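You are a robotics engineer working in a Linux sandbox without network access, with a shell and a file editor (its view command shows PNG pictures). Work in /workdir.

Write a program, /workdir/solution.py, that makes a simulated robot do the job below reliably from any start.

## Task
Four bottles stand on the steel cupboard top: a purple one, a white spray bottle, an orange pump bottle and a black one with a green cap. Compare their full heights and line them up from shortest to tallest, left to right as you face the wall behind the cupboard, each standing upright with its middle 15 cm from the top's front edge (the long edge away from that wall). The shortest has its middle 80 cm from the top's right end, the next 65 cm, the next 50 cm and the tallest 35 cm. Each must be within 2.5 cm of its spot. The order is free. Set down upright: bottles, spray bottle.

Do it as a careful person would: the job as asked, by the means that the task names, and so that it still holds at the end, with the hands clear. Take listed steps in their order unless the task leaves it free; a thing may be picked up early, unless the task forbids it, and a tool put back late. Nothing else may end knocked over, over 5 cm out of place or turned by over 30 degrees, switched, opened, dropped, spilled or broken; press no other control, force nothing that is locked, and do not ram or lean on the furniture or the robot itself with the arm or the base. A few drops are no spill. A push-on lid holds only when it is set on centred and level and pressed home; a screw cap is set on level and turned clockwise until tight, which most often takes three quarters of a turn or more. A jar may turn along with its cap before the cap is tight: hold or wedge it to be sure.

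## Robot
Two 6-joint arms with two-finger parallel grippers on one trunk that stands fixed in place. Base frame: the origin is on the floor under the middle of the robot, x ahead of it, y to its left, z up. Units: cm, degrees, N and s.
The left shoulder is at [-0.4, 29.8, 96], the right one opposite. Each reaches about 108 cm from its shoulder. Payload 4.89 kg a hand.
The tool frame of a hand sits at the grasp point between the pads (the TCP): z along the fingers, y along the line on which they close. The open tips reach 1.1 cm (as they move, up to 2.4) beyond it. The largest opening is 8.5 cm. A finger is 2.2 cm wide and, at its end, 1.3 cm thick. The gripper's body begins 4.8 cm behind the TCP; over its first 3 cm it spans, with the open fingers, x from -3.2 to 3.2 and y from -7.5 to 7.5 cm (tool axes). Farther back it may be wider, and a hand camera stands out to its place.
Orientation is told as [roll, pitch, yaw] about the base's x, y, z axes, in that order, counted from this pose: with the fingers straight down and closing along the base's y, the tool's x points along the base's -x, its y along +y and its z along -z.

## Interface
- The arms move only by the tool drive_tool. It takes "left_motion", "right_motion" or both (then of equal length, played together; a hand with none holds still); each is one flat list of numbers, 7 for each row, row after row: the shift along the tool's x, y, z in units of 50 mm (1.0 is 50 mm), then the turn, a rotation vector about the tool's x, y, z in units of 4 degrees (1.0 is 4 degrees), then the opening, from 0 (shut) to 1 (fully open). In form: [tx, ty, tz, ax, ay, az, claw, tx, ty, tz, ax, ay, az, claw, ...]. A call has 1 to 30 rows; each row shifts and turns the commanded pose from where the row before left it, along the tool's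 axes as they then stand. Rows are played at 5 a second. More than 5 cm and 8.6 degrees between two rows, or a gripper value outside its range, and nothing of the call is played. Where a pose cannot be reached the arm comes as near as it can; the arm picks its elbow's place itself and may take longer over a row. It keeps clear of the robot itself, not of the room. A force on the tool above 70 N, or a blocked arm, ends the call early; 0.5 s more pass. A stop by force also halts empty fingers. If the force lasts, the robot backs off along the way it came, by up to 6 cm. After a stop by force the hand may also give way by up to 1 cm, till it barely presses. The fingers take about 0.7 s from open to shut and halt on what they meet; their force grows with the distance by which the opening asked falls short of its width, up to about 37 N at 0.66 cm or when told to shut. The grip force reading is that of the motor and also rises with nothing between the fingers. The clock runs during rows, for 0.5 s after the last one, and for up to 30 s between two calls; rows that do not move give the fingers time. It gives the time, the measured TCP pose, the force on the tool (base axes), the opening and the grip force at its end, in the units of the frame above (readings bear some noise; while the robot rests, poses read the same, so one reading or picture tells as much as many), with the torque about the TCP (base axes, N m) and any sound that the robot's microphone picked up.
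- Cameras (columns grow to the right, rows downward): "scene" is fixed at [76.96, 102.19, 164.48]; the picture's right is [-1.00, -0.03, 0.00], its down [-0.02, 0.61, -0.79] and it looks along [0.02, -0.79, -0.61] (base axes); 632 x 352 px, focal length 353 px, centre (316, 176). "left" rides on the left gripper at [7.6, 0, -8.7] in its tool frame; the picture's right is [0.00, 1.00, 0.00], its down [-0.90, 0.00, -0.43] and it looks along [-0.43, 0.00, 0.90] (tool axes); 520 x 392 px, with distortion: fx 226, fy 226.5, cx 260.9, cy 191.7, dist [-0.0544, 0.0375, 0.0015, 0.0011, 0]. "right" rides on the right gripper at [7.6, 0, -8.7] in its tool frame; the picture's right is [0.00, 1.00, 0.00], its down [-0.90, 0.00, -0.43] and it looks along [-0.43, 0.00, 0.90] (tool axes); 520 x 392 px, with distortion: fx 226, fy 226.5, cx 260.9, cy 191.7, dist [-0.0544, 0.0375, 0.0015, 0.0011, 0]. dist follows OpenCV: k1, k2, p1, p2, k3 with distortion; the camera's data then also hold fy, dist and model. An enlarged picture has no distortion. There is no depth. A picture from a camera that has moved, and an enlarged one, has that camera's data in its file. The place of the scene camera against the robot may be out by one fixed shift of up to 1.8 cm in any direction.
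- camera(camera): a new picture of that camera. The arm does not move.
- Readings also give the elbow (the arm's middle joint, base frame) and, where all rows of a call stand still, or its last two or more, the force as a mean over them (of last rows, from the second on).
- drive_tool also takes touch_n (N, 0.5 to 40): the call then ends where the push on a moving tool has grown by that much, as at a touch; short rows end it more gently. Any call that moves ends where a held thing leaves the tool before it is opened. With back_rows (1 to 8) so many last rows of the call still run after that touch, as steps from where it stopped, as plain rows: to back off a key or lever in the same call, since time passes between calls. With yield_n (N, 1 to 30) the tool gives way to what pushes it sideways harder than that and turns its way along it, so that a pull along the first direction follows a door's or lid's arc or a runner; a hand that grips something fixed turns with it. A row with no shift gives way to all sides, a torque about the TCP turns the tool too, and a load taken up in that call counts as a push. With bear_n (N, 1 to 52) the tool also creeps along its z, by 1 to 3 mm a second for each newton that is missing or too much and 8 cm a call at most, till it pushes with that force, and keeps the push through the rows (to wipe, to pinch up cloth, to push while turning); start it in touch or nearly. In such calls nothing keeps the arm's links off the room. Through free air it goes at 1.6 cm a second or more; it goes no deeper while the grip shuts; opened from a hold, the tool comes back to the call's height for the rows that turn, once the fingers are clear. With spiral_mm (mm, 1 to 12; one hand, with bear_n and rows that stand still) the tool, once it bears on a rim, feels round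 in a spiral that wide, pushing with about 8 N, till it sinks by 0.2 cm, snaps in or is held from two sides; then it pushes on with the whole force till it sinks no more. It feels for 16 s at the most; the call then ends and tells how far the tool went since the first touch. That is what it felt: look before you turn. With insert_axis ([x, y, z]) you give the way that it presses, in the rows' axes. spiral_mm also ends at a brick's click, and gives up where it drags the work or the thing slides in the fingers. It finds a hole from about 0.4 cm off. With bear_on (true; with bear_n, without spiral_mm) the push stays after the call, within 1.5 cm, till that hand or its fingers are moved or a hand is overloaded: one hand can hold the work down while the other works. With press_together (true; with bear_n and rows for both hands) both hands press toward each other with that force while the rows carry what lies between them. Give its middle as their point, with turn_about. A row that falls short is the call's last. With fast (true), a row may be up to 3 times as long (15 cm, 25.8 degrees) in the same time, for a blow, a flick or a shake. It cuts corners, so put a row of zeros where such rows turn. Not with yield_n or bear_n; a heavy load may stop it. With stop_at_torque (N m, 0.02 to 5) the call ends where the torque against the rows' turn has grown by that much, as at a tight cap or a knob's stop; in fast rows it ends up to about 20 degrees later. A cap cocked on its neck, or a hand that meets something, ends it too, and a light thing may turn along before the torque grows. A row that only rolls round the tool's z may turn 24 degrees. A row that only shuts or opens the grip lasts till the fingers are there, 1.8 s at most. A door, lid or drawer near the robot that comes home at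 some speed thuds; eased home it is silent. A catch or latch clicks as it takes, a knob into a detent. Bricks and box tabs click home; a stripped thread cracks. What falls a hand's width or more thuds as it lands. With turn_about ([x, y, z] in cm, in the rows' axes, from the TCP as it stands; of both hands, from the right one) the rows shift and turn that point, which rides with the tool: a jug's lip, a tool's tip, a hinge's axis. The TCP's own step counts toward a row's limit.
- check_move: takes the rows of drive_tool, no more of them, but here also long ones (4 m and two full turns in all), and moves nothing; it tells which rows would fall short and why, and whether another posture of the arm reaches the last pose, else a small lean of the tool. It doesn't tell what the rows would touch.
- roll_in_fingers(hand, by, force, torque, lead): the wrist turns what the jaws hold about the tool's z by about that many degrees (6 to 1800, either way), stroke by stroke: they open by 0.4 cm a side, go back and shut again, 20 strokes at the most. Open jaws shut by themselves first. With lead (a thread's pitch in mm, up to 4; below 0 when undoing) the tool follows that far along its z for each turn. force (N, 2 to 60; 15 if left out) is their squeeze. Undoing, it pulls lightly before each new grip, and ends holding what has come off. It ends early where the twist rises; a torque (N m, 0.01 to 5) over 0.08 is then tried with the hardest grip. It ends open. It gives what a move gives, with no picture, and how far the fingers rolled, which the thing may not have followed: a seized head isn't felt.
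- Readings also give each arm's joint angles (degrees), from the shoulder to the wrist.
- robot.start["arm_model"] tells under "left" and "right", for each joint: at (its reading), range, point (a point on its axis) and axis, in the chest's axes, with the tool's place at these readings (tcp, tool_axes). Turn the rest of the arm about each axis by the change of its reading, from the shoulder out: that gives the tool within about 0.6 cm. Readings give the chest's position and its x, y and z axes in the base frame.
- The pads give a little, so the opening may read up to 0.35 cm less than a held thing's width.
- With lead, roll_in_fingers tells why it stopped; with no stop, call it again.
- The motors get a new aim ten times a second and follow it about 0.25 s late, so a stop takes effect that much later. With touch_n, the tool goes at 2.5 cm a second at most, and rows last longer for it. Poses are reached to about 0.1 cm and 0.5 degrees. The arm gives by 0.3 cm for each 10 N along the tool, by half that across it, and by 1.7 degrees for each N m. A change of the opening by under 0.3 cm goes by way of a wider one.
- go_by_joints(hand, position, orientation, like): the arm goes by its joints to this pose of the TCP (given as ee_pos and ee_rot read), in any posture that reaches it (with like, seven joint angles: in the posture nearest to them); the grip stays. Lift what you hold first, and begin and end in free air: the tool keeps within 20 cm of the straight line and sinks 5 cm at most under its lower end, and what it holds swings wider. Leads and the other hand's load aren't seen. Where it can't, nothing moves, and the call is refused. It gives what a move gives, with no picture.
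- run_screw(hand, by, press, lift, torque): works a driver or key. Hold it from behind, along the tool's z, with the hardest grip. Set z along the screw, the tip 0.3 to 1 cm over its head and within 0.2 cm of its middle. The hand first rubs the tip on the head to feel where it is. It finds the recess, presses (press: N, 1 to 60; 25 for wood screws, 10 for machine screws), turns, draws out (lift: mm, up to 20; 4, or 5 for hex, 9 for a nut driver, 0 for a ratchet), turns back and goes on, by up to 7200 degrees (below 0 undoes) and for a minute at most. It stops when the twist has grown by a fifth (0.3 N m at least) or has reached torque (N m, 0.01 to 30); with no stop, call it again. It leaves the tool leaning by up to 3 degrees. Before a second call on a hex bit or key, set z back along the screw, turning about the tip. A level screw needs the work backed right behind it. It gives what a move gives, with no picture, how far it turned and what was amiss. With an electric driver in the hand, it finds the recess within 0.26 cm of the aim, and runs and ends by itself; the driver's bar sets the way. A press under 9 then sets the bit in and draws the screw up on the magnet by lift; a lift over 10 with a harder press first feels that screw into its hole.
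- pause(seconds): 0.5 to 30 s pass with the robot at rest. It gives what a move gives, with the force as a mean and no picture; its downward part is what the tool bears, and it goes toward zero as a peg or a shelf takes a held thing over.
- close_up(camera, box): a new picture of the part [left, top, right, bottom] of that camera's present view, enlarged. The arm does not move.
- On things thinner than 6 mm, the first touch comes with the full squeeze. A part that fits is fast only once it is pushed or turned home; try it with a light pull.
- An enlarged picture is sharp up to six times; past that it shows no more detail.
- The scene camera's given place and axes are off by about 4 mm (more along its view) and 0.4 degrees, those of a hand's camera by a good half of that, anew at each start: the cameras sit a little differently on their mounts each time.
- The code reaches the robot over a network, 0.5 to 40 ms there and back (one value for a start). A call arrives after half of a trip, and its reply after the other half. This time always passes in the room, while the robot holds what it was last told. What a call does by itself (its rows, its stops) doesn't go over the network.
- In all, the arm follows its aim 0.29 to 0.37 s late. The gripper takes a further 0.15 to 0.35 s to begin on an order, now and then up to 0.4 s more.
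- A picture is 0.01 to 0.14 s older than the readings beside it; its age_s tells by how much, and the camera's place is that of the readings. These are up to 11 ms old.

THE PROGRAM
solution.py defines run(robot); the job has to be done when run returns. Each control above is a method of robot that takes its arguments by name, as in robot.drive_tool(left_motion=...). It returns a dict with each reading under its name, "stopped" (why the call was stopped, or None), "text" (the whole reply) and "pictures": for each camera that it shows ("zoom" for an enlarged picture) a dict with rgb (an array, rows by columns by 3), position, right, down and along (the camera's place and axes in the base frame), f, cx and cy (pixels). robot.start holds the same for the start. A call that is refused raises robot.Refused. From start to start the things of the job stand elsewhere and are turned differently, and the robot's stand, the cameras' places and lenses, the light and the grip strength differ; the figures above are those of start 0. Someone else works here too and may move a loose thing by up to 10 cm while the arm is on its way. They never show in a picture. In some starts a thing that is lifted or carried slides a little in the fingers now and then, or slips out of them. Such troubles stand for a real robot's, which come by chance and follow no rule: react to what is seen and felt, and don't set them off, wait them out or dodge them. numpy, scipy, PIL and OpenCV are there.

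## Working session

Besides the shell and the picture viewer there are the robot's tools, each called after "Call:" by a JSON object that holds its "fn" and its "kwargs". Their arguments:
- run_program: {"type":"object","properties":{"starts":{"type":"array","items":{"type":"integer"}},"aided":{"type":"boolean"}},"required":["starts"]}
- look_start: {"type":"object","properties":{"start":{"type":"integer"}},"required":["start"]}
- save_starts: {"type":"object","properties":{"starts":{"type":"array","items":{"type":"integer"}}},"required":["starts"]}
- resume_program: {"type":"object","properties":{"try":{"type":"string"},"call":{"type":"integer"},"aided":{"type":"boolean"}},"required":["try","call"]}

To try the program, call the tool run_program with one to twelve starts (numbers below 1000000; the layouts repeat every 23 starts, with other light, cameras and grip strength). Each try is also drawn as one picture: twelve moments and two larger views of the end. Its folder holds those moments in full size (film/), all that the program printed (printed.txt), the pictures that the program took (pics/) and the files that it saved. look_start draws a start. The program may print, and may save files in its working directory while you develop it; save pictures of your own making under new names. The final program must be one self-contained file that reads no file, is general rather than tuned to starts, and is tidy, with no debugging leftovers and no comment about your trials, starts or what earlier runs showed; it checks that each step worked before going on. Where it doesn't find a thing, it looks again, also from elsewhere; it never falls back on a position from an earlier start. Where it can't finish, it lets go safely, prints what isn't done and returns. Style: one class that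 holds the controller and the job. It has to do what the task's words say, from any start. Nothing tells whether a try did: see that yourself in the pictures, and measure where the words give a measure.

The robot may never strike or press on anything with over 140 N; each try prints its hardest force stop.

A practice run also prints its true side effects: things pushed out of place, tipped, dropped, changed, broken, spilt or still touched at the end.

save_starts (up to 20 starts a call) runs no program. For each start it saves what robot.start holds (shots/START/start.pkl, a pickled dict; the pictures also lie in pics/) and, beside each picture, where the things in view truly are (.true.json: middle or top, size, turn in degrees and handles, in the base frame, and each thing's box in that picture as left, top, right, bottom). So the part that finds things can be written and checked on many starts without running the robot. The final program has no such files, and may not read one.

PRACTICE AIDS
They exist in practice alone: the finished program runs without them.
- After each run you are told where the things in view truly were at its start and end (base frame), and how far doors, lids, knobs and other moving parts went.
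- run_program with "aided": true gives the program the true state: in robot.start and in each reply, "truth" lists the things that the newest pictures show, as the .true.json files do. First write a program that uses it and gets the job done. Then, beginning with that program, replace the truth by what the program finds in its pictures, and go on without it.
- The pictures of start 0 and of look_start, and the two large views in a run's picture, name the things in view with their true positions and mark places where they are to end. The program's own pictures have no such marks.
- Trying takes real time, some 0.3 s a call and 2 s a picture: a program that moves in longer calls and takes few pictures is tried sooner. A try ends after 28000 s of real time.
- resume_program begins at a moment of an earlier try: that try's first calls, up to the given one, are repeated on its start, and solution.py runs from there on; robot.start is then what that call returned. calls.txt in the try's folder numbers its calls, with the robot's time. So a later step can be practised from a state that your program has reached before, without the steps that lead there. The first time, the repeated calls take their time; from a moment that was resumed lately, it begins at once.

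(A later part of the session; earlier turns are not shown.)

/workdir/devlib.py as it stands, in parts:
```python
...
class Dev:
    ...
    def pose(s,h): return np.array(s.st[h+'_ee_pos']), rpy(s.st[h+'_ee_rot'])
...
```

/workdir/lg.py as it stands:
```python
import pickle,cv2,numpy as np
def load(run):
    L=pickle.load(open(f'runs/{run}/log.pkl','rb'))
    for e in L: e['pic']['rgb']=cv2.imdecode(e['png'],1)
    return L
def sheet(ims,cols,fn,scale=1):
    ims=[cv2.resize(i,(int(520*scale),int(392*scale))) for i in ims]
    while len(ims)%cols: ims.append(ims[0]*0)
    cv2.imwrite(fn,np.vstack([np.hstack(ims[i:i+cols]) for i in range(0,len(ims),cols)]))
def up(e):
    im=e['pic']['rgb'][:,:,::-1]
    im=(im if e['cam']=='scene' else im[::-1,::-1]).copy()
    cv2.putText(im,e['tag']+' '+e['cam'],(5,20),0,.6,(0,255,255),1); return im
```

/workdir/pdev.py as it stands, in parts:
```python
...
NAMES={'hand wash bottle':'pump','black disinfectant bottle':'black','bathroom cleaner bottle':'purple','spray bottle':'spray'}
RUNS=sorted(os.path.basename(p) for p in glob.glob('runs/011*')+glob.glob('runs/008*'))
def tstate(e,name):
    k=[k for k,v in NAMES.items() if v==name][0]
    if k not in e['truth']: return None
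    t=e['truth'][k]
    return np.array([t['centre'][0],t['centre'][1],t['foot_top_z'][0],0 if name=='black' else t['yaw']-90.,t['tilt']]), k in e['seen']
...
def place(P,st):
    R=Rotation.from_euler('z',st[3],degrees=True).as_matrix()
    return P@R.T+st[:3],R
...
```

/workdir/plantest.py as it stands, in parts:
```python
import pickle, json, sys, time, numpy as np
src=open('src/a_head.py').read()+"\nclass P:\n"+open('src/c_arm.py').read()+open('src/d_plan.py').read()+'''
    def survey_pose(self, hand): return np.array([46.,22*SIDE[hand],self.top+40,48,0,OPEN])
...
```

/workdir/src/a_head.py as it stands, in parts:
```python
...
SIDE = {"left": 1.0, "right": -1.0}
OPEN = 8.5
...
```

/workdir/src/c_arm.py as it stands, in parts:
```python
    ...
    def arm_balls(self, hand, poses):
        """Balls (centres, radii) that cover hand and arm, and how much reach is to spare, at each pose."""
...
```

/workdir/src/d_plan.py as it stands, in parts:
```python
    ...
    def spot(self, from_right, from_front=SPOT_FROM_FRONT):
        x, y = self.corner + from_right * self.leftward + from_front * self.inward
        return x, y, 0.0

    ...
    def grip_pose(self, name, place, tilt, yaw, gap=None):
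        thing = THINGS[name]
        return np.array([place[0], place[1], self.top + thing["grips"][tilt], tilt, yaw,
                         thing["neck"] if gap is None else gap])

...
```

View /workdir/v/c.png

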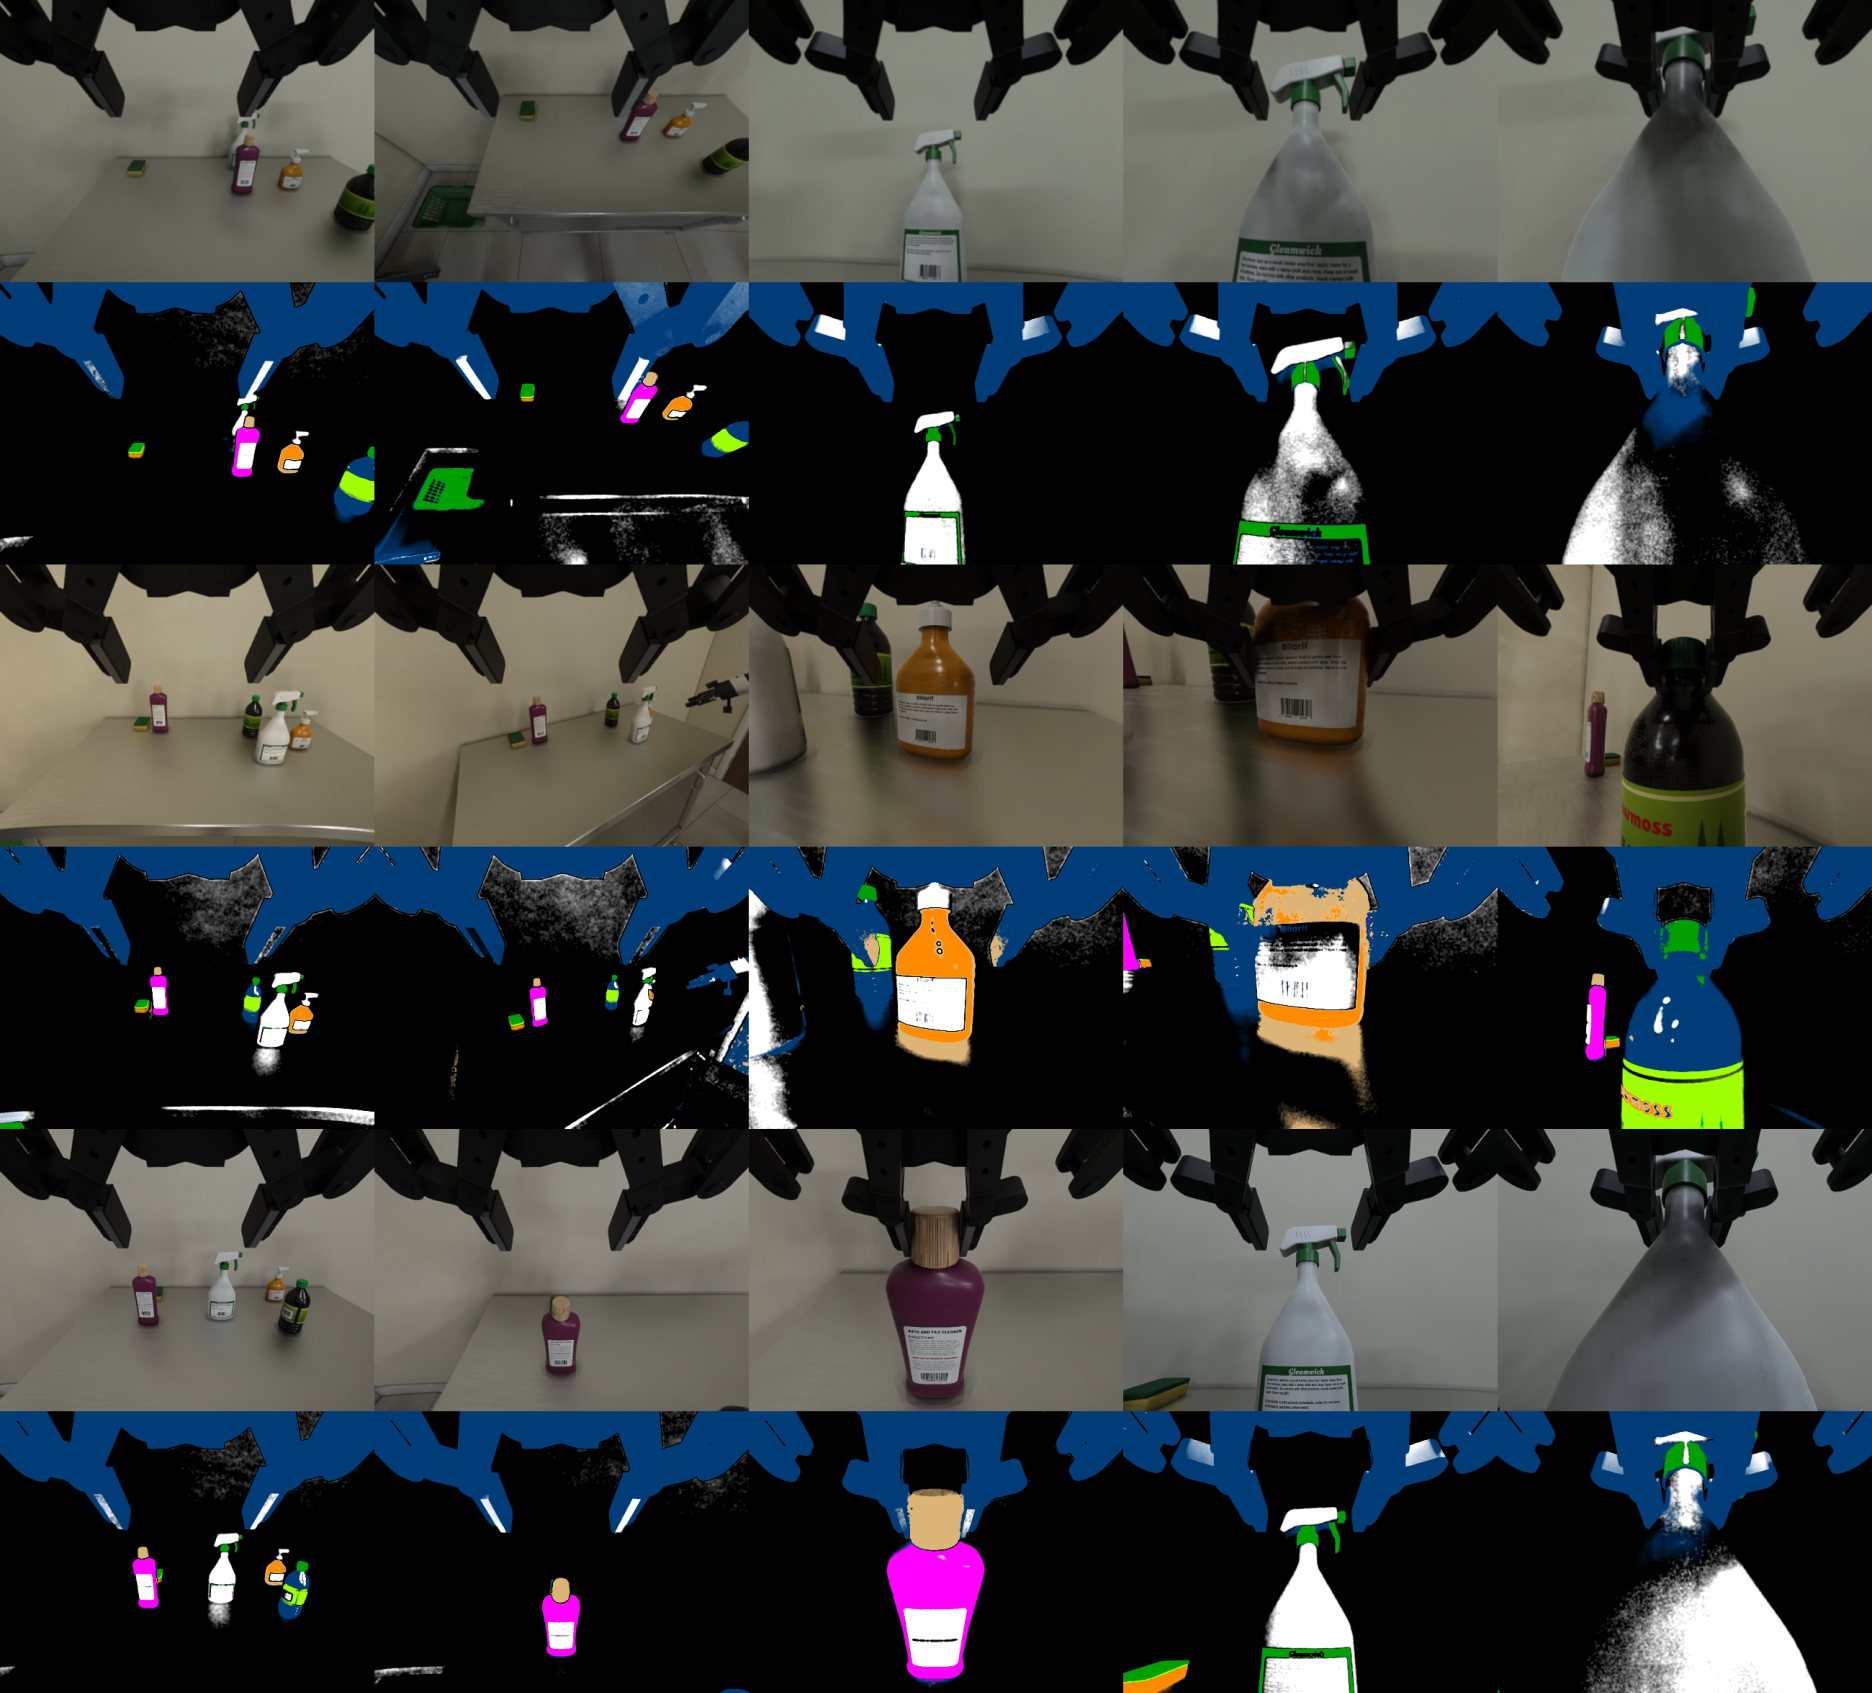

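```bash
cd /workdir && cat > /tmp/a.py <<'E'
import sys; sys.path.insert(0,'/workdir')
from pdev import *
# fingertip features in survey pictures, as directions in the tool frame
def tool_axes(p):
    t,y=np.radians(p[3]),np.radians(p[4]); z=np.array([np.cos(t)*np.cos(y),np.cos(t)*np.sin(y),-np.sin(t)]); yy=np.array([-np.sin(y),np.cos(y),0]); return np.stack([np.cross(yy,z),yy,z],1)
ims=[]
for r in RUNS:
    L=load(r); out=[]
    for c in ('left','right'):
        e=[e for e in L if e['tag']=='survey' and e['cam']==c][0]; pic=e['pic']
        g=pic['rgb'].astype(np.float32).mean(-1); g=cv2.resize(g,None,fx=4,fy=4,interpolation=cv2.INTER_LINEAR)
        m=(g<0.6*np.median(g)).astype(np.uint8)
        n,lab=cv2.connectedComponents(m); m=np.isin(lab,[l for l in np.unique(lab[-1]) if l])
        v,u=np.nonzero(m[:4*280]); u=(u+.5)/4-.5; v=(v+.5)/4-.5
        a=u<pic['cx']; pts=np.array([[u[a].max(),v[a].min()],[u[~a].min(),v[~a].min()]])
        K=np.array([[pic['f'],0,pic['cx']],[0,pic['fy'],pic['cy']],[0,0,1]])
        q=cv2.undistortPoints(pts[:,None],K,np.array(pic['dist']))[:,0]
        A=tool_axes(e['pose'][c]); cp=(pic['position']-e['pose'][c][:3])@A
        out.append((c[0],np.round([q[:,0].mean(),q[1,0]-q[0,0],q[:,1].mean(),q[1,1]-q[0,1]],4),np.round(cp,2),e['gap'][c]))
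        if len(ims)<2: ims.append(cv2.resize(pic['rgb'][200:300,130:390,::-1],None,fx=6,fy=6,interpolation=cv2.INTER_CUBIC))
    print(r,*out[0],*out[1])
cv2.imwrite('v/c.png',np.clip(np.vstack(ims)*1.5,0,255))
E
python /tmp/a.py
```

```text
008_start0 l [-0.0089  0.6756  0.1333  0.0009] [ 7.52  0.06 -8.45] 8.53 r [ 0.0079  0.6983  0.1723 -0.0013] [ 7.37  0.13 -8.96] 8.51
008_start10 l [-0.0085  0.7309  0.1528 -0.0025] [ 7.45 -0.38 -8.54] 8.54 r [0.0023 0.6802 0.1483 0.002 ] [ 7.46  0.21 -8.75] 8.54
008_start16 l [-0.0101  0.7006  0.1623 -0.0059] [ 7.52 -0.17 -8.44] 8.52 r [-0.0011  0.6824  0.1478  0.0009] [ 7.67  0.   -8.74] 8.52
008_start17 l [-0.0202  0.6871  0.1461  0.0019] [ 7.56 -0.19 -8.57] 8.54 r [-0.0011  0.6623  0.1611  0.0009] [ 7.49  0.03 -8.88] 8.51
008_start2 l [-0.0017  0.6814  0.1533 -0.0036] [ 7.59 -0.01 -8.86] 8.56 r [-0.0023  0.7074  0.1734  0.0008] [ 7.54 -0.07 -8.7 ] 8.51
008_start20 l [-1.630e-02  6.927e-01  1.561e-01 -4.000e-04] [ 7.59  0.   -8.52] 8.48 r [-0.0129  0.6995  0.1595 -0.007 ] [ 7.27  0.07 -8.82] 8.5
008_start4 l [-0.0051  0.7129  0.1589 -0.0036] [ 7.64  0.03 -8.75] 8.52 r [-0.0011  0.7186  0.1701 -0.0036] [ 7.52 -0.01 -8.75] 8.5
008_start9 l [-3.320e-02  7.064e-01  1.612e-01  6.000e-04] [ 7.54  0.15 -8.84] 8.53 r [ 0.000e+00  6.713e-01  1.583e-01 -2.000e-04] [ 7.46 -0.04 -8.76] 8.5
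011_start11 l [ 0.0062  0.7038  0.1528 -0.0024] [ 7.57  0.   -8.75] 8.54 r [-0.009   0.6827  0.1772  0.0019] [ 7.53  0.1  -8.79] 8.52
011_start12 l [-0.0062  0.6882  0.1611  0.0008] [ 7.6  -0.12 -8.79] 8.53 r [-7.800e-03  6.734e-01  1.405e-01 -3.000e-04] [ 7.53  0.08 -8.68] 8.52
011_start13 l [0.0158 0.7162 0.1562 0.0021] [ 7.75 -0.2  -8.66] 8.53 r [ 0.018   0.7162  0.1589 -0.0035] [ 7.47  0.1  -8.85] 8.52
011_start14 l [ 0.0062  0.6746  0.1589 -0.0013] [ 7.59 -0.03 -8.59] 8.54 r [ 9.600e-03  6.948e-01  1.439e-01 -2.000e-04] [ 7.53  0.05 -8.63] 8.54
011_start15 l [-0.0096  0.7062  0.155  -0.0025] [ 7.57  0.09 -8.66] 8.53 r [-5.000e-04  6.791e-01  1.455e-01  3.100e-03] [ 7.44 -0.19 -8.68] 8.54
011_start16 l [-0.0101  0.7006  0.1623 -0.0059] [ 7.49 -0.07 -8.48] 8.52 r [-1.100e-03  6.824e-01  1.472e-01 -2.000e-04] [ 7.45  0.18 -8.67] 8.52
011_start2 l [-0.0017  0.6814  0.1533 -0.0036] [ 7.61 -0.03 -8.69] 8.56 r [-0.0023  0.7074  0.1734  0.0008] [ 7.58  0.02 -8.74] 8.51
011_start3 l [ 0.0326  0.6983  0.1667 -0.0033] [ 7.69 -0.11 -8.75] 8.5 r [ 3.400e-03  6.804e-01  1.795e-01 -2.000e-04] [ 7.51 -0.03 -8.77] 8.53
011_start5 l [-0.0124  0.705   0.1433  0.0008] [ 7.54 -0.04 -8.65] 8.52 r [ 0.0101  0.7342  0.1545 -0.0013] [ 7.49  0.05 -8.81] 8.52
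011_start6 l [-0.0028  0.6903  0.1489  0.0009] [ 7.48  0.01 -8.62] 8.52 r [-0.0045  0.6959  0.1344  0.0009] [ 7.55  0.05 -8.73] 8.5
011_start7 l [-0.0056  0.7117  0.1495 -0.0047] [ 7.73 -0.25 -8.84] 8.52 r [0.0085 0.6769 0.1633 0.0009] [ 7.51 -0.15 -8.68] 8.52
011_start8 l [ 0.0029  0.6745  0.1355 -0.0013] [ 7.5  -0.01 -8.59] 8.55 r [0.0045 0.6824 0.145  0.002 ] [ 7.53  0.03 -8.68] 8.49[ WARN:0@17.496] global loadsave.cpp:1063 imwrite_ Unsupported depth image for selected encoder is fallbacked to CV_8U.
```

View /workdir/v/c.png

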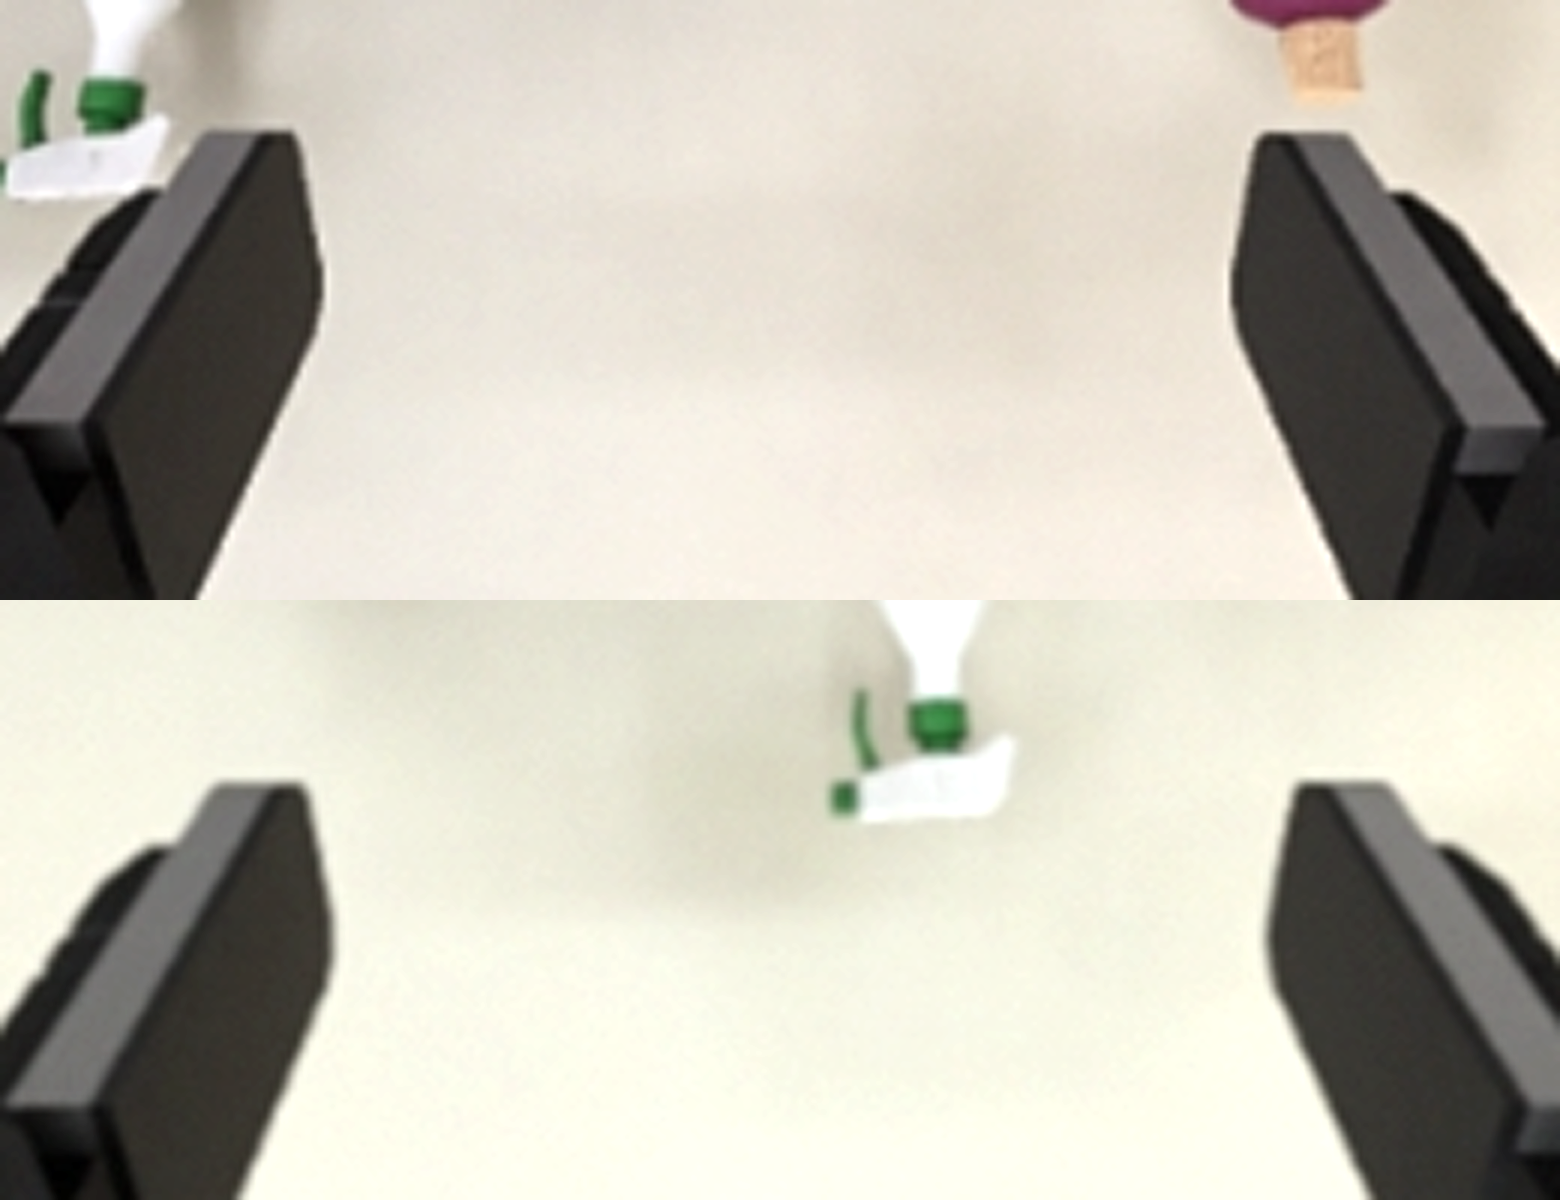

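```bash
cd /workdir && python - <<'E'
s=open('src/a_head.py').read()
i=s.index('# hull:')
s=s[:i]+'''# Where a hand camera that sits exactly in its place sees the open fingertips: depth of their
# inner corners, and (down, depth) of their near edges.
TIP_DEPTH = 12.25
TIP_EDGE = (1.82, 11.7)

# Colours against the grey of wall and top, in log chroma: hue from, hue to, least saturation.
HUES = dict(purple=(10, 65, 0.30), wood=(-62, -22, 0.12), orange=(-86, -52, 0.45),
            lime=(-126, -86, 0.42), green=(-178, -126, 0.30))
COLOURS = [*HUES, "dark", "white"]

# parts: (colour, offset along the broad axis, rings (height, half width, half depth) from the foot up).
# labels: (colour, from height, to height, half width), one over the other, on the first part.
# hull: upright prisms (height, from, to, radius) round a stretch of the broad axis, for keeping clear.
# grips: tilt of the hand -> height of the TCP.  width: between the shut fingers.
# gap, dip: opening on the way in, and how much lower the fingers pass (under a trigger).
# nozzle: the angles between hand and nozzle at which the bottle can be gripped.
THINGS = {
    "pump": dict(
        parts=[("orange", 0.0, [(0, 3.6, 2.3), (0.4, 3.9, 2.5), (7, 3.9, 2.5), (8, 3.5, 2.3), (9, 2.6, 1.9),
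                                (10, 1.6, 1.45), (10.6, 1.2, 1.2), (11.6, 1.2, 1.2)]),
               ("white", 0.0, [(11.6, 1.55, 1.55), (13.2, 1.55, 1.55), (13.3, 0.4, 0.4), (15.3, 0.4, 0.4)]),
               ("white", -1.4, [(15.3, 2.5, 0.9), (16.5, 2.5, 0.9), (16.5, 0, 0)])],
        labels=[("white", 0.7, 5.7, 3.6)],
        hull=[(9.5, -1.4, 1.4, 2.6), (16.6, -2.8, 0.0, 1.6)],
        grips={38: 5.0}, width=7.8, gap=OPEN, dip=0.0, nozzle=(55, 125)),
    "black": dict(
        parts=[("dark", 0.0, [(0, 3.4, 3.4), (0.5, 3.7, 3.7), (12, 3.7, 3.7), (13, 3.5, 3.5), (14, 3.15, 3.15),
                              (15, 2.5, 2.5), (16, 1.65, 1.65), (17, 1.1, 1.1), (17.4, 1.1, 1.1)]),
               ("green", 0.0, [(17.4, 1.55, 1.55), (19.4, 1.55, 1.55), (19.4, 0, 0)])],
        labels=[("lime", 4.9, 11.0, 3.8)],
        hull=[(15.5, 0.0, 0.0, 3.7), (19.5, 0.0, 0.0, 2.0)],
        grips={32: 18.3, 45: 18.6, 58: 18.9, 20: 18.1}, width=3.1, gap=7.5, dip=0.0, nozzle=(0, 180)),
    "purple": dict(
        parts=[("purple", 0.0, [(0, 3.7, 2.1), (1, 3.95, 2.25), (3, 3.65, 2.1), (9, 3.65, 2.1), (17.5, 3.95, 2.25),
                                (18.4, 3.7, 2.15), (19.2, 2.6, 1.8), (19.9, 1.3, 1.3)]),
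               ("wood", 0.0, [(19.9, 1.78, 1.78), (23.3, 1.55, 1.55), (23.3, 0, 0)])],
        labels=[("white", 3.8, 14.5, 2.85)],
        hull=[(19.5, -1.8, 1.8, 2.3), (23.4, 0.0, 0.0, 1.8)],
        grips={32: 21.5, 45: 21.8, 58: 22.1, 20: 21.3}, width=3.5, gap=7.5, dip=0.0, nozzle=(0, 180)),
    "spray": dict(
        parts=[("white", 0.0, [(0, 4.9, 2.7), (0.5, 5.2, 2.9), (9.5, 5.2, 2.9), (12, 4.6, 2.7), (14, 3.4, 2.2),
                               (16, 2.3, 1.7), (18, 1.4, 1.35), (18.5, 1.3, 1.3), (20.8, 1.3, 1.3)]),
               ("green", 0.0, [(20.8, 1.6, 1.6), (22.7, 1.6, 1.6), (22.7, 1.0, 1.0), (23.9, 1.0, 1.0)]),
               ("white", -0.25, [(23.9, 4.15, 1.3), (27, 3.7, 1.3), (27, 0, 0)]),
               ("green", -5.0, [(24.8, 0.6, 0.8), (26.4, 0.6, 0.8), (26.4, 0, 0)]),
               ("green", -3.95, [(19.8, 0.4, 0.6), (24.4, 0.55, 0.6)])],
        labels=[("green", 1.0, 8.3, 4.6), ("white", 1.2, 7.4, 4.15)],
        hull=[(14.5, -2.4, 2.4, 2.9), (27.1, -4.2, 2.6, 1.6)],
        grips={3: 18.8, 12: 18.9, 22: 19.1}, width=2.8, gap=6.4, dip=1.1, nozzle=(59, 106)),
    "sponge": dict(
        parts=[("orange", 0.0, [(0, 3.8, 5.5), (2.2, 3.8, 5.5)]),
               ("green", 0.0, [(2.2, 3.8, 5.5), (3, 3.8, 5.5), (3, 0, 0)])],
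        labels=[],
        hull=[(3.5, 0.0, 0.0, 6.5)]),
}
BOTTLES = [name for name, thing in THINGS.items() if "grips" in thing]


'''
open('src/a_head.py','w').write(s)
s=open('src/d_plan.py').read().replace('thing["neck"]','thing["width"]'); open('src/d_plan.py','w').write(s)
E
cat > src/e_see.py <<'E'
    # ---------------------------------------------------------------- seeing

    @staticmethod
    def skin(name):
        """Points on a thing's skin, their normals (as long as the area each stands for) and their colours."""
        thing, points, normals, colours = THINGS[name], [], [], []
        for part, (colour, offset, rings) in enumerate(thing["parts"]):
            for low, high in zip(np.array(rings), np.array(rings[1:])):
                count = int(np.linalg.norm((high - low)[:2]) * (low + high)[1:].sum() * 9.0) + 20
                rise, widening, deepening = (high - low) / count
                z, wide, deep = (low + np.outer(np.arange(count) + 0.5, high - low) / count).T
                angle = np.arange(count) * np.pi * (3 - 5 ** 0.5)
                cos, sin = np.cos(angle), np.sin(angle)
                points.append(np.column_stack([deep * cos, offset + wide * sin, z]))
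                normals.append(2 * np.pi * np.cross(np.column_stack([-deep * sin, wide * cos, 0 * z]),
                                                    np.column_stack([deepening * cos, widening * sin, rise + 0 * z])))
                colours.append(np.full(count, COLOURS.index(colour)))
                for paint, start, end, half_width in thing["labels"] if part == 0 else ():
                    colours[-1][(z > start) & (z < end) & (np.abs(wide * sin) < half_width)] = COLOURS.index(paint)
        return [np.concatenate(values).astype(np.float32) for values in (points, normals, colours)]

    @staticmethod
    def pixels(view, points):
        """Columns and rows of points given in the camera's axes; far off the picture if not before it."""
        depth = np.maximum(points[..., 2], 0.1)
        x, y = np.clip(points[..., 0] / depth, -2, 2), np.clip(points[..., 1] / depth, -2, 2)
        k1, k2, p1, p2, k3 = map(float, view["dist"])
        r2 = x * x + y * y
        gain = 1 + r2 * (k1 + r2 * (k2 + r2 * k3))
        return (view["cx"] + view["f"] * (x * gain + 2 * p1 * x * y + p2 * (r2 + 2 * x * x)),
                view["cy"] + view["fy"] * (y * gain + 2 * p2 * x * y + p1 * (r2 + 2 * y * y)))

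    def calibrate(self, hand, view):
        """Find how far the camera sits off its place from the open fingertips, seen against the wall."""
        grey = cv2.resize(view["rgb"].mean(-1), None, fx=4, fy=4)
        labels = cv2.connectedComponents(np.uint8(grey < 0.6 * np.median(grey)))[1]
        rows, columns = (np.array(np.nonzero(np.isin(labels, labels[-1][labels[-1] > 0]))) - 1.5) / 4
        left, right = ((rows < view["cy"] + 0.39 * view["fy"]) & (way * (columns - view["cx"]) > 0) for way in (-1, 1))
        if left.any() and right.any():
            tips = np.array([[[columns[left].max(), rows[left].min()]], [[columns[right].min(), rows[right].min()]]])
            lens = np.array([[view["f"], 0, view["cx"]], [0, view["fy"], view["cy"]], [0, 0, 1]])
            x, y = cv2.undistortPoints(tips, lens, np.array(view["dist"]))[:, 0].T
            depth = OPEN / (x[1] - x[0])
            nearer = TIP_DEPTH - depth
            shift = np.array([-x.mean() * depth, TIP_EDGE[0] - y.mean() * (TIP_EDGE[1] - nearer), nearer])
            if np.abs(shift).max() < 1.0:
                self.mount[hand] = shift

    def look(self, hand):
        return self.interpret(hand, self.robot.camera(camera=hand)["pictures"][hand])

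    def interpret(self, hand, picture):
        """A picture with a map for each colour: 1 where it shows, -1 on bare wall or top, 0 on other things."""
        def ramp(values, zero, one):
            return np.clip((values - zero) / (one - zero), 0, 1)

        view = dict(picture, axes=np.array([picture["right"], picture["down"], picture["along"]]))
        view["position"] = picture["position"] + self.mount[hand] @ view["axes"]
        r, g, b = np.log(cv2.GaussianBlur(np.float32(picture["rgb"]), (0, 0), 0.7) + 8).transpose(2, 0, 1)
        red, blue, light = r - g, b - g, (r + g + b) / 3
        lit = light > np.percentile(light, 90) - 0.8
        cast = self.cast.setdefault(hand, (np.median(red[lit]), np.median(blue[lit])))
        red, blue, light = red - cast[0], blue - cast[1], light - np.median(light[lit])
        hue, saturation = np.degrees(np.arctan2(blue, red)), np.hypot(red, blue)
        shares = {colour: ramp(hue, start - 3, start + 3) * ramp(hue, end + 3, end - 3)
                  * ramp(saturation, 0.7 * least, 1.3 * least) for colour, (start, end, least) in HUES.items()}
        shares["wood"] *= 1 - shares["orange"]
        grey = np.maximum(1 - sum(shares.values()), 0)
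        shares["dark"] = grey * ramp(light, -0.7, -1.1)
        shares["white"] = (grey - shares["dark"]) * ramp(blue - 0.6 * red + 0.05 * np.clip(light, -0.3, 0.3), 0.04, 0.085)
        bare = grey - shares["dark"] - shares["white"]
        shares["dark"] *= 0.3

        unhidden = np.ones(bare.shape, np.float32)
        for other in SIDE.keys() - {hand}:
            centres, radii, _ = self.arm_balls(other, self.pose[other][None])
            centres = (centres[0] - view["position"]) @ view["axes"].T
            for column, row, centre, radius in zip(*self.pixels(view, centres), centres, radii):
                if centre[2] > 0.5 * np.linalg.norm(centre):
                    cv2.circle(unhidden, (int(column), int(row)), int(view["f"] * radius / centre[2]), 0.0, -1)
        maps = [np.pad((shares[colour] - bare) * unhidden, 2) for colour in COLOURS]
        view["maps"] = cv2.GaussianBlur(np.float32(np.vstack(maps)), (0, 0), 0.8)
        return view

    def match(self, name, stances, views, every=1):
        """For each stance (x, y, z, yaw, two leans, stretch): pixels for it, pixels against it, pixels in all."""
        points, normals, colours = (values[::every] for values in self.skins[name])
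        turns = Rotation.from_euler("zxy", stances[:, 3:6], degrees=True).as_matrix()
        stretch = np.column_stack([np.ones((len(stances), 2)), stances[:, 6]])[:, None]
        tally = np.zeros((3, len(stances)))
        for view in views:
            into = view["axes"] @ turns
            feet = np.float32((stances[:, :3] - view["position"]) @ view["axes"].T)
            seen = points @ np.float32(into * stretch).transpose(0, 2, 1) + feet[:, None]
            facing = -np.einsum("spk,spk->sp", normals @ np.float32(into / stretch * stretch[..., 2:]).transpose(0, 2, 1), seen)
            columns, rows = self.pixels(view, seen)
            height, width = view["rgb"].shape[:2]
            inside = (columns > -1) & (columns < width) & (rows > -1) & (rows < height) & (facing > 0)
            areas = inside * facing * (every * view["f"] ** 2) / np.maximum(seen[..., 2], 1.0) ** 3
            values = areas * cv2.remap(view["maps"], np.float32(columns + 2), np.float32(rows + 2 + colours * (height + 4)),
                                       cv2.INTER_LINEAR)
            tally += [np.maximum(values, 0).sum(1), np.maximum(-values, 0).sum(1), areas.sum(1)]
        return tally

    def standing(self, place):
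        return np.array([place[0], place[1], self.top, place[2], 0.0, 0.0, 1.0])

    def refine(self, name, stance, views, spread):
        """The stance that the views bear out best, searched round the given one as widely as spread says."""
        random, free = np.random.default_rng(0), np.flatnonzero(spread)
        mean, scatter = np.zeros(len(free)), np.eye(len(free))
        for turn in range(6 + 3 * len(free)):
            draws = random.multivariate_normal(mean, scatter, 40)
            stances = np.tile(stance, (len(draws), 1))
            stances[:, free] += draws * np.take(spread, free)
            pro, contra, _ = self.match(name, stances, views, 3 if turn < 3 else 1)
            best = draws[np.argsort(contra - pro)[:8]]
            scatter = 0.4 * scatter + 0.6 * (best - mean).T @ (best - mean) / len(best)
            mean = best.mean(0)
        stance = stance.copy()
        stance[free] += mean * np.take(spread, free)
        return stance

    def search(self, name, views, centre, reach):
        """The upright stance within reach (across, along the top) of the centre that the views bear out best."""
        across, along = np.meshgrid(*(np.arange(-way, way + 0.1, 1.5) for way in reach))
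        stances = np.tile(self.standing((*centre[:2], 0.0)), (across.size, 1))
        stances[:, :2] += np.outer(across, self.inward) + np.outer(along, self.leftward)
        pro, contra, _ = self.match(name, stances, views, 19)
        stance = self.refine(name, stances[np.argmax(pro - contra)], views, (1, 1, 0, 0, 0, 0, 0))
        if name != "black":
            stances = stance + np.outer(np.arange(-180, 180, 15), np.eye(7)[3])
            pro, contra, _ = self.match(name, stances, views)
            stance = self.refine(name, stances[np.argmax(pro - contra)], views, (0.5, 0.5, 0, 10, 0, 0, 0))
        return stance
E
cat > harness.py <<'E'
import numpy as np, pickle, time, sys
from pdev import load, RUNS, tstate, NAMES
def build(parts=('a_head','b_move','c_arm','d_plan','e_see')):
    g={}; exec(compile('\n'.join(open(f'src/{p}.py').read() for p in parts),'sol','exec'),g); return g
class R: pass
def make(g,L=None):
    r=R(); r.start=pickle.load(open('shots/0/start.pkl','rb')); b=g['BottleRow'](r)
    b.mount={h:np.zeros(3) for h in g['SIDE']}; b.cast={}; b.skins={n:b.skin(n) for n in g['THINGS']}; b.top=90.
    if L:
        t=L[4]['truth']['steel cupboard top']['top']; b.corner=np.array([t[0]-30.2,t[1]-60]); b.inward=np.array([1.,0]); b.leftward=np.array([0,1.]); b.length=120.
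        for c in ('left','right'):
            e=[e for e in L if e['tag']=='survey' and e['cam']==c][0]; b.calibrate(c,view(b,e))
    return b
def view(b,e):
    b.pose={h:p.copy() for h,p in e['pose'].items()}; return b.interpret(e['cam'],e['pic'])
E
cat > t_survey.py <<'E'
from harness import *
g=build(); E={n:[] for n in g['THINGS']}
for r in RUNS[int(sys.argv[1])::2]:
    L=load(r); b=make(g,L)
    if r==RUNS[0]: print({n:len(b.skins[n][0]) for n in b.skins})
    for i,e in enumerate(L):
        if e['tag']=='survey' and e['cam']=='left':
            V=[view(b,e),view(b,L[i+1])]; t0=time.time()
            for n in g['THINGS']:
                s=b.search(n,V,b.spot(60,30),(28,58)); pro,con,tot=b.match(n,s[None],V)[:,0]
                if n=='sponge': E[n].append([*(s[:2]-b.corner),s[3],pro/tot,con/tot,pro]); continue
                t=tstate(L[i+1],n)[0]; d=s[:2]-t[:2]; dy=(s[3]-t[3]+180)%360-180
                if n=='purple': dy=(dy+90)%180-90
                if t[4]<5: E[n].append([*d,dy,pro/tot,con/tot,pro])
                if np.hypot(*d)>.8 or abs(dy)>15 or t[4]>5: print(r,i,n,np.round(t,1),np.round(d,2),round(dy),np.round([pro/tot,con/tot,pro],2))
print(time.time()-t0)
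np.set_printoptions(suppress=True,precision=2,linewidth=150)
for n in E: a=np.array(E[n]); print(n,len(a)); print(np.percentile(a,[0,5,50,95,100],axis=0))
E
export OMP_NUM_THREADS=1; time (python t_survey.py 0 > /tmp/o0 2>&1 & python t_survey.py 1 > /tmp/o1 2>&1; wait); cat /tmp/o0 /tmp/o1
```

```text
{'pump': 1777, 'black': 2507, 'purple': 2609, 'spray': 3577, 'sponge': 879}
008_start0 38 spray [ 69.1 -25.1  90.    0.    0. ] [-0.87 -0.17] 15 [7.00000e-01 8.00000e-02 6.37323e+03]
008_start16 4 purple [103.   36.2  90.    0.    0. ] [-0.59 -0.72] 19 [4.70000e-01 9.00000e-02 1.47998e+03]
008_start16 22 purple [103.   36.2  90.    0.    0. ] [-0.51 -0.73] 19 [4.70000e-01 8.00000e-02 1.48498e+03]
008_start2 4 pump [101.6 -19.6  90.    0.    0. ] [-13.87  28.29] 5 [5.1000e-01 5.0000e-02 1.2459e+03]
008_start2 27 pump [77.6 24.4 89.7  2.  90. ] [ 10.18 -15.72] 2 [5.10000e-01 5.00000e-02 1.23768e+03]
008_start4 45 pump [83.9  0.2 90.   0.   0. ] [-11.08 -14.59] -9 [4.90000e-01 4.00000e-02 2.08097e+03]
011_start13 4 pump [80.8 10.7 90.   0.   0. ] [-0.27  0.17] 179 [7.30000e-01 4.00000e-02 2.29455e+03]
011_start13 4 purple [100.8  10.3  90.    0.    0. ] [-0.83  0.09] -1 [7.70000e-01 4.00000e-02 2.38425e+03]
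011_start13 4 spray [103.3  27.7  90.    0.    0. ] [-1.31  0.13] -2 [7.30000e-01 6.00000e-02 2.95019e+03]
011_start13 21 spray [103.3  27.7  90.    0.    0. ] [-1.33  0.15] -2 [7.30000e-01 6.00000e-02 2.93828e+03]
011_start13 39 spray [103.3  27.7  90.    0.    0. ] [-1.32  0.16] -3 [7.30000e-01 6.00000e-02 2.94058e+03]
011_start2 4 pump [101.6 -19.6  90.    0.    0. ] [-13.95  28.24] 3 [5.10000e-01 5.00000e-02 1.25615e+03]
011_start5 22 spray [ 82.5 -17.4  90.    0.    0. ] [-0.87  0.09] 9 [5.90000e-01 5.00000e-02 4.18335e+03]
011_start5 42 spray [ 82.5 -17.4  90.    0.    0. ] [-0.92  0.12] 9 [5.90000e-01 5.00000e-02 4.22991e+03]
011_start7 4 purple [108.7  51.   90.    0.    0. ] [-0.73 -0.57] -2 [8.20000e-01 2.00000e-02 2.19819e+03]
011_start7 4 spray [107.9  18.5  90.    0.    0. ] [-0.84 -0.14] -2 [7.40000e-01 5.00000e-02 2.58585e+03]
011_start7 22 purple [108.7  51.   90.    0.    0. ] [-0.78 -0.62] -2 [8.10000e-01 2.00000e-02 2.19222e+03]
011_start7 22 spray [107.9  18.5  90.    0.    0. ] [-0.87 -0.13] -3 [7.40000e-01 5.00000e-02 2.56298e+03]
011_start7 39 purple [108.7  51.   90.    0.    0. ] [-0.77 -0.58] -2 [8.10000e-01 2.00000e-02 2.17052e+03]
011_start7 39 spray [107.9  18.5  90.    0.    0. ] [-0.84 -0.12] -3 [7.40000e-01 6.00000e-02 2.57207e+03]
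011_start7 106 pump [69. 30. 90. -1.  0.] [ -0.55 -44.37] -5 [4.90000e-01 6.00000e-02 2.47841e+03]
2.917141914367676
pump 48
[[ -13.95  -44.37  -10.14    0.49    0.04  998.39]
 [  -7.4    -0.39   -8.83    0.51    0.05 1332.03]
 [  -0.15   -0.1    -1.6     0.7     0.06 2893.44]
 [   0.06    0.15    3.01    0.73    0.07 3740.88]
 [   0.09   28.29  179.13    0.74    0.09 4076.58]]
black 49
[[  -0.67   -0.58    0.      0.21    0.03  625.08]
 [  -0.45   -0.28    0.      0.25    0.03  694.35]
 [  -0.17   -0.12    0.      0.41    0.05 1274.78]
 [   0.22    0.27    0.      0.46    0.1  3264.71]
 [   0.26    0.46    0.      0.46    0.21 3390.1 ]]
purple 49
[[  -0.83   -0.73   -2.76    0.47    0.01 1479.98]
 [  -0.77   -0.61   -2.64    0.66    0.01 2179.2 ]
 [  -0.32   -0.18   -1.18    0.85    0.02 4287.15]
 [   0.11    0.13    0.82    0.89    0.05 7577.61]
 [   0.24    0.17   19.33    0.9     0.09 7614.08]]
spray 49
[[  -1.33   -0.29   -6.89    0.59    0.03 2203.02]
 [  -1.15   -0.17   -2.93    0.63    0.03 2566.32]
 [  -0.57    0.02    2.76    0.76    0.05 5381.26]
 [  -0.29    0.19   10.57    0.8     0.08 9056.19]
 [   0.03    0.27   15.29    0.81    0.12 9162.23]]
sponge 49
[[  34.82   61.06 -183.84    0.14    0.05  209.4 ]
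 [  44.82   92.57 -181.83    0.35    0.06  317.5 ]
 [  50.95   98.74 -177.15    0.49    0.09  460.57]
 [  52.3   113.35  -38.9     0.54    0.12  561.35]
 [  52.34  113.37   11.75    0.56    0.12  575.19]]
008_start10 4 pump [ 99.8 -25.2  90.    0.    0. ] [-14.26  20.91] -7 [4.80000e-01 7.00000e-02 1.26347e+03]
008_start10 20 pump [ 99.8 -25.2  90.    0.    0. ] [-31.4   11.17] -11 [4.70000e-01 7.00000e-02 2.42674e+03]
008_start10 20 black [ 96.3 -42.3  90.    0.    0. ] [-0.79  0.22] 0 [2.2000e-01 1.0000e-01 7.2174e+02]
008_start10 38 pump [ 99.8 -25.2  90.    0.    0. ] [-31.41  11.22] -10 [4.70000e-01 7.00000e-02 2.44118e+03]
008_start10 38 black [ 96.3 -42.3  90.    0.    0. ] [-0.83  0.23] 0 [2.3000e-01 9.0000e-02 7.3826e+02]
008_start10 60 pump [69.  29.8 90.   0.   0. ] [ -0.76 -44.08] -11 [4.60000e-01 7.00000e-02 2.44166e+03]
008_start10 82 pump [69.  29.8 90.   0.   0. ] [ -0.62 -43.78] -10 [4.70000e-01 7.00000e-02 2.46472e+03]
008_start17 4 pump [91.9 -3.5 90.   0.   0. ] [-32.07   2.45] 6 [4.90000e-01 4.00000e-02 3.55445e+03]
008_start9 4 pump [ 97.3 -20.4  90.    0.    0. ] [-14.37  33.74] 8 [5.10000e-01 3.00000e-02 1.46219e+03]
008_start9 22 pump [ 97.3 -20.4  90.    0.    0. ] [-14.24  33.85] 8 [5.10000e-01 3.00000e-02 1.46058e+03]
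008_start9 38 pump [ 97.3 -20.4  90.    0.    0. ] [-14.3   33.73] 7 [5.1000e-01 3.0000e-02 1.4675e+03]
008_start9 80 spray [ 74.1 -25.2  90.   -6.    0. ] [-1.    0.08] 13 [7.40000e-01 6.00000e-02 6.81204e+03]
008_start9 100 spray [ 74.1 -25.2  90.   -6.    0. ] [-1.03  0.06] 12 [7.30000e-01 6.00000e-02 6.83603e+03]
011_start12 4 spray [103.1  16.7  90.    0.    0. ] [-0.76 -0.29] 1 [7.4000e-01 6.0000e-02 2.9065e+03]
011_start12 24 pump [90.8 -1.6 90.   0.   0. ] [11.76 18.79] 5 [5.0000e-01 7.0000e-02 8.2409e+02]
011_start12 48 pump [90.8 -1.6 90.   0.   0. ] [-22.59 -22.98] -21 [4.70000e-01 7.00000e-02 2.47853e+03]
011_start12 48 spray [ 69.2 -25.   90.    0.    0. ] [-1.16  0.05] 13 [7.40000e-01 5.00000e-02 6.83491e+03]
011_start12 66 spray [ 69.2 -25.   90.    0.    0. ] [-1.14  0.02] 14 [7.60000e-01 4.00000e-02 6.81733e+03]
011_start12 88 spray [ 69.2 -25.   90.    0.    0. ] [-1.06  0.02] 13 [7.50000e-01 4.00000e-02 6.62422e+03]
011_start14 4 spray [99.2 -8.  90.   0.   0. ] [-0.92  0.08] 5 [7.40000e-01 5.00000e-02 3.19025e+03]
011_start14 22 pump [ 90.3 -38.5  90.    0.    0. ] [-22.18  24.3 ] -5 [4.90000e-01 4.00000e-02 2.47559e+03]
011_start14 40 pump [ 90.3 -38.5  90.    0.    0. ] [-22.16  24.37] -7 [4.90000e-01 4.00000e-02 2.49866e+03]
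011_start14 66 pump [ 90.3 -38.5  90.    0.    0. ] [-22.13  24.38] -7 [4.90000e-01 4.00000e-02 2.49233e+03]
011_start14 105 pump [68.1 29.8 90.   9.   0. ] [  0.06 -43.88] -18 [4.90000e-01 5.00000e-02 2.46726e+03]
011_start16 4 purple [103.   36.2  90.    0.    0. ] [-0.61 -0.78] 19 [4.70000e-01 9.00000e-02 1.49808e+03]
011_start16 24 purple [103.   36.2  90.    0.    0. ] [-0.52 -0.78] 20 [4.70000e-01 9.00000e-02 1.48112e+03]
011_start3 4 spray [103.6  -4.5  90.    0.    0. ] [-0.84  0.14] 13 [5.40000e-01 1.00000e-01 2.02165e+03]
011_start3 31 spray [103.6  -4.5  90.    0.    0. ] [-0.81  0.18] 12 [5.40000e-01 1.10000e-01 2.02059e+03]
011_start3 61 spray [103.6  -4.5  90.    0.    0. ] [-0.81  0.14] 13 [5.40000e-01 1.10000e-01 2.01461e+03]
011_start3 103 spray [105.2  -3.4  89.5   7.   39. ] [-3.43 -0.29] -178 [6.10000e-01 2.00000e-01 2.39188e+03]
011_start8 21 purple [85.2 55.8 90.   0.   0. ] [-0.78 -0.21] -2 [8.60000e-01 2.00000e-02 2.03757e+03]
2.803122043609619
pump 52
[[ -32.07  -44.08  -20.51    0.46    0.03  824.09]
 [ -26.55  -32.34  -10.98    0.47    0.03 1428.81]
 [  -0.25   -0.04   -1.43    0.7     0.06 2796.69]
 [   0.02   28.59    6.84    0.75    0.08 3713.21]
 [  11.76   33.85    8.26    0.75    0.09 3764.73]]
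black 52
[[  -0.83   -0.27    0.      0.22    0.02  721.74]
 [  -0.61   -0.22    0.      0.33    0.02  941.02]
 [  -0.12    0.03    0.      0.44    0.05 1667.88]
 [   0.11    0.21    0.      0.47    0.09 3272.24]
 [   0.23    0.23    0.      0.49    0.1  3331.19]]
purple 52
[[  -0.78   -0.78   -3.54    0.47    0.01 1481.12]
 [  -0.69   -0.33   -2.52    0.62    0.01 2032.13]
 [  -0.4    -0.1    -1.07    0.87    0.02 5134.65]
 [  -0.13    0.09    1.85    0.89    0.06 7436.13]
 [   0.28    0.13   20.36    0.89    0.09 7540.51]]
spray 51
[[   -1.16    -0.29    -1.93     0.54     0.04  2014.61]
 [   -1.05    -0.13    -1.72     0.62     0.04  2377.68]
 [   -0.55     0.1      2.57     0.75     0.06  6757.85]
 [   -0.21     0.21    13.3      0.79     0.09 11590.66]
 [   -0.08     0.27    13.67     0.8      0.11 13919.99]]
sponge 52
[[  43.84   84.77 -182.45    0.3     0.07  273.33]
 [  44.     84.79 -181.1     0.4     0.07  345.85]
 [  50.69  105.05 -177.97    0.52    0.09  507.55]
 [  51.52  115.35  -94.05    0.59    0.14  708.56]
 [  51.71  115.41    3.5     0.6     0.14  720.28]]
real	2m40.623s
user	4m55.409s
sys	0m2.785s
```

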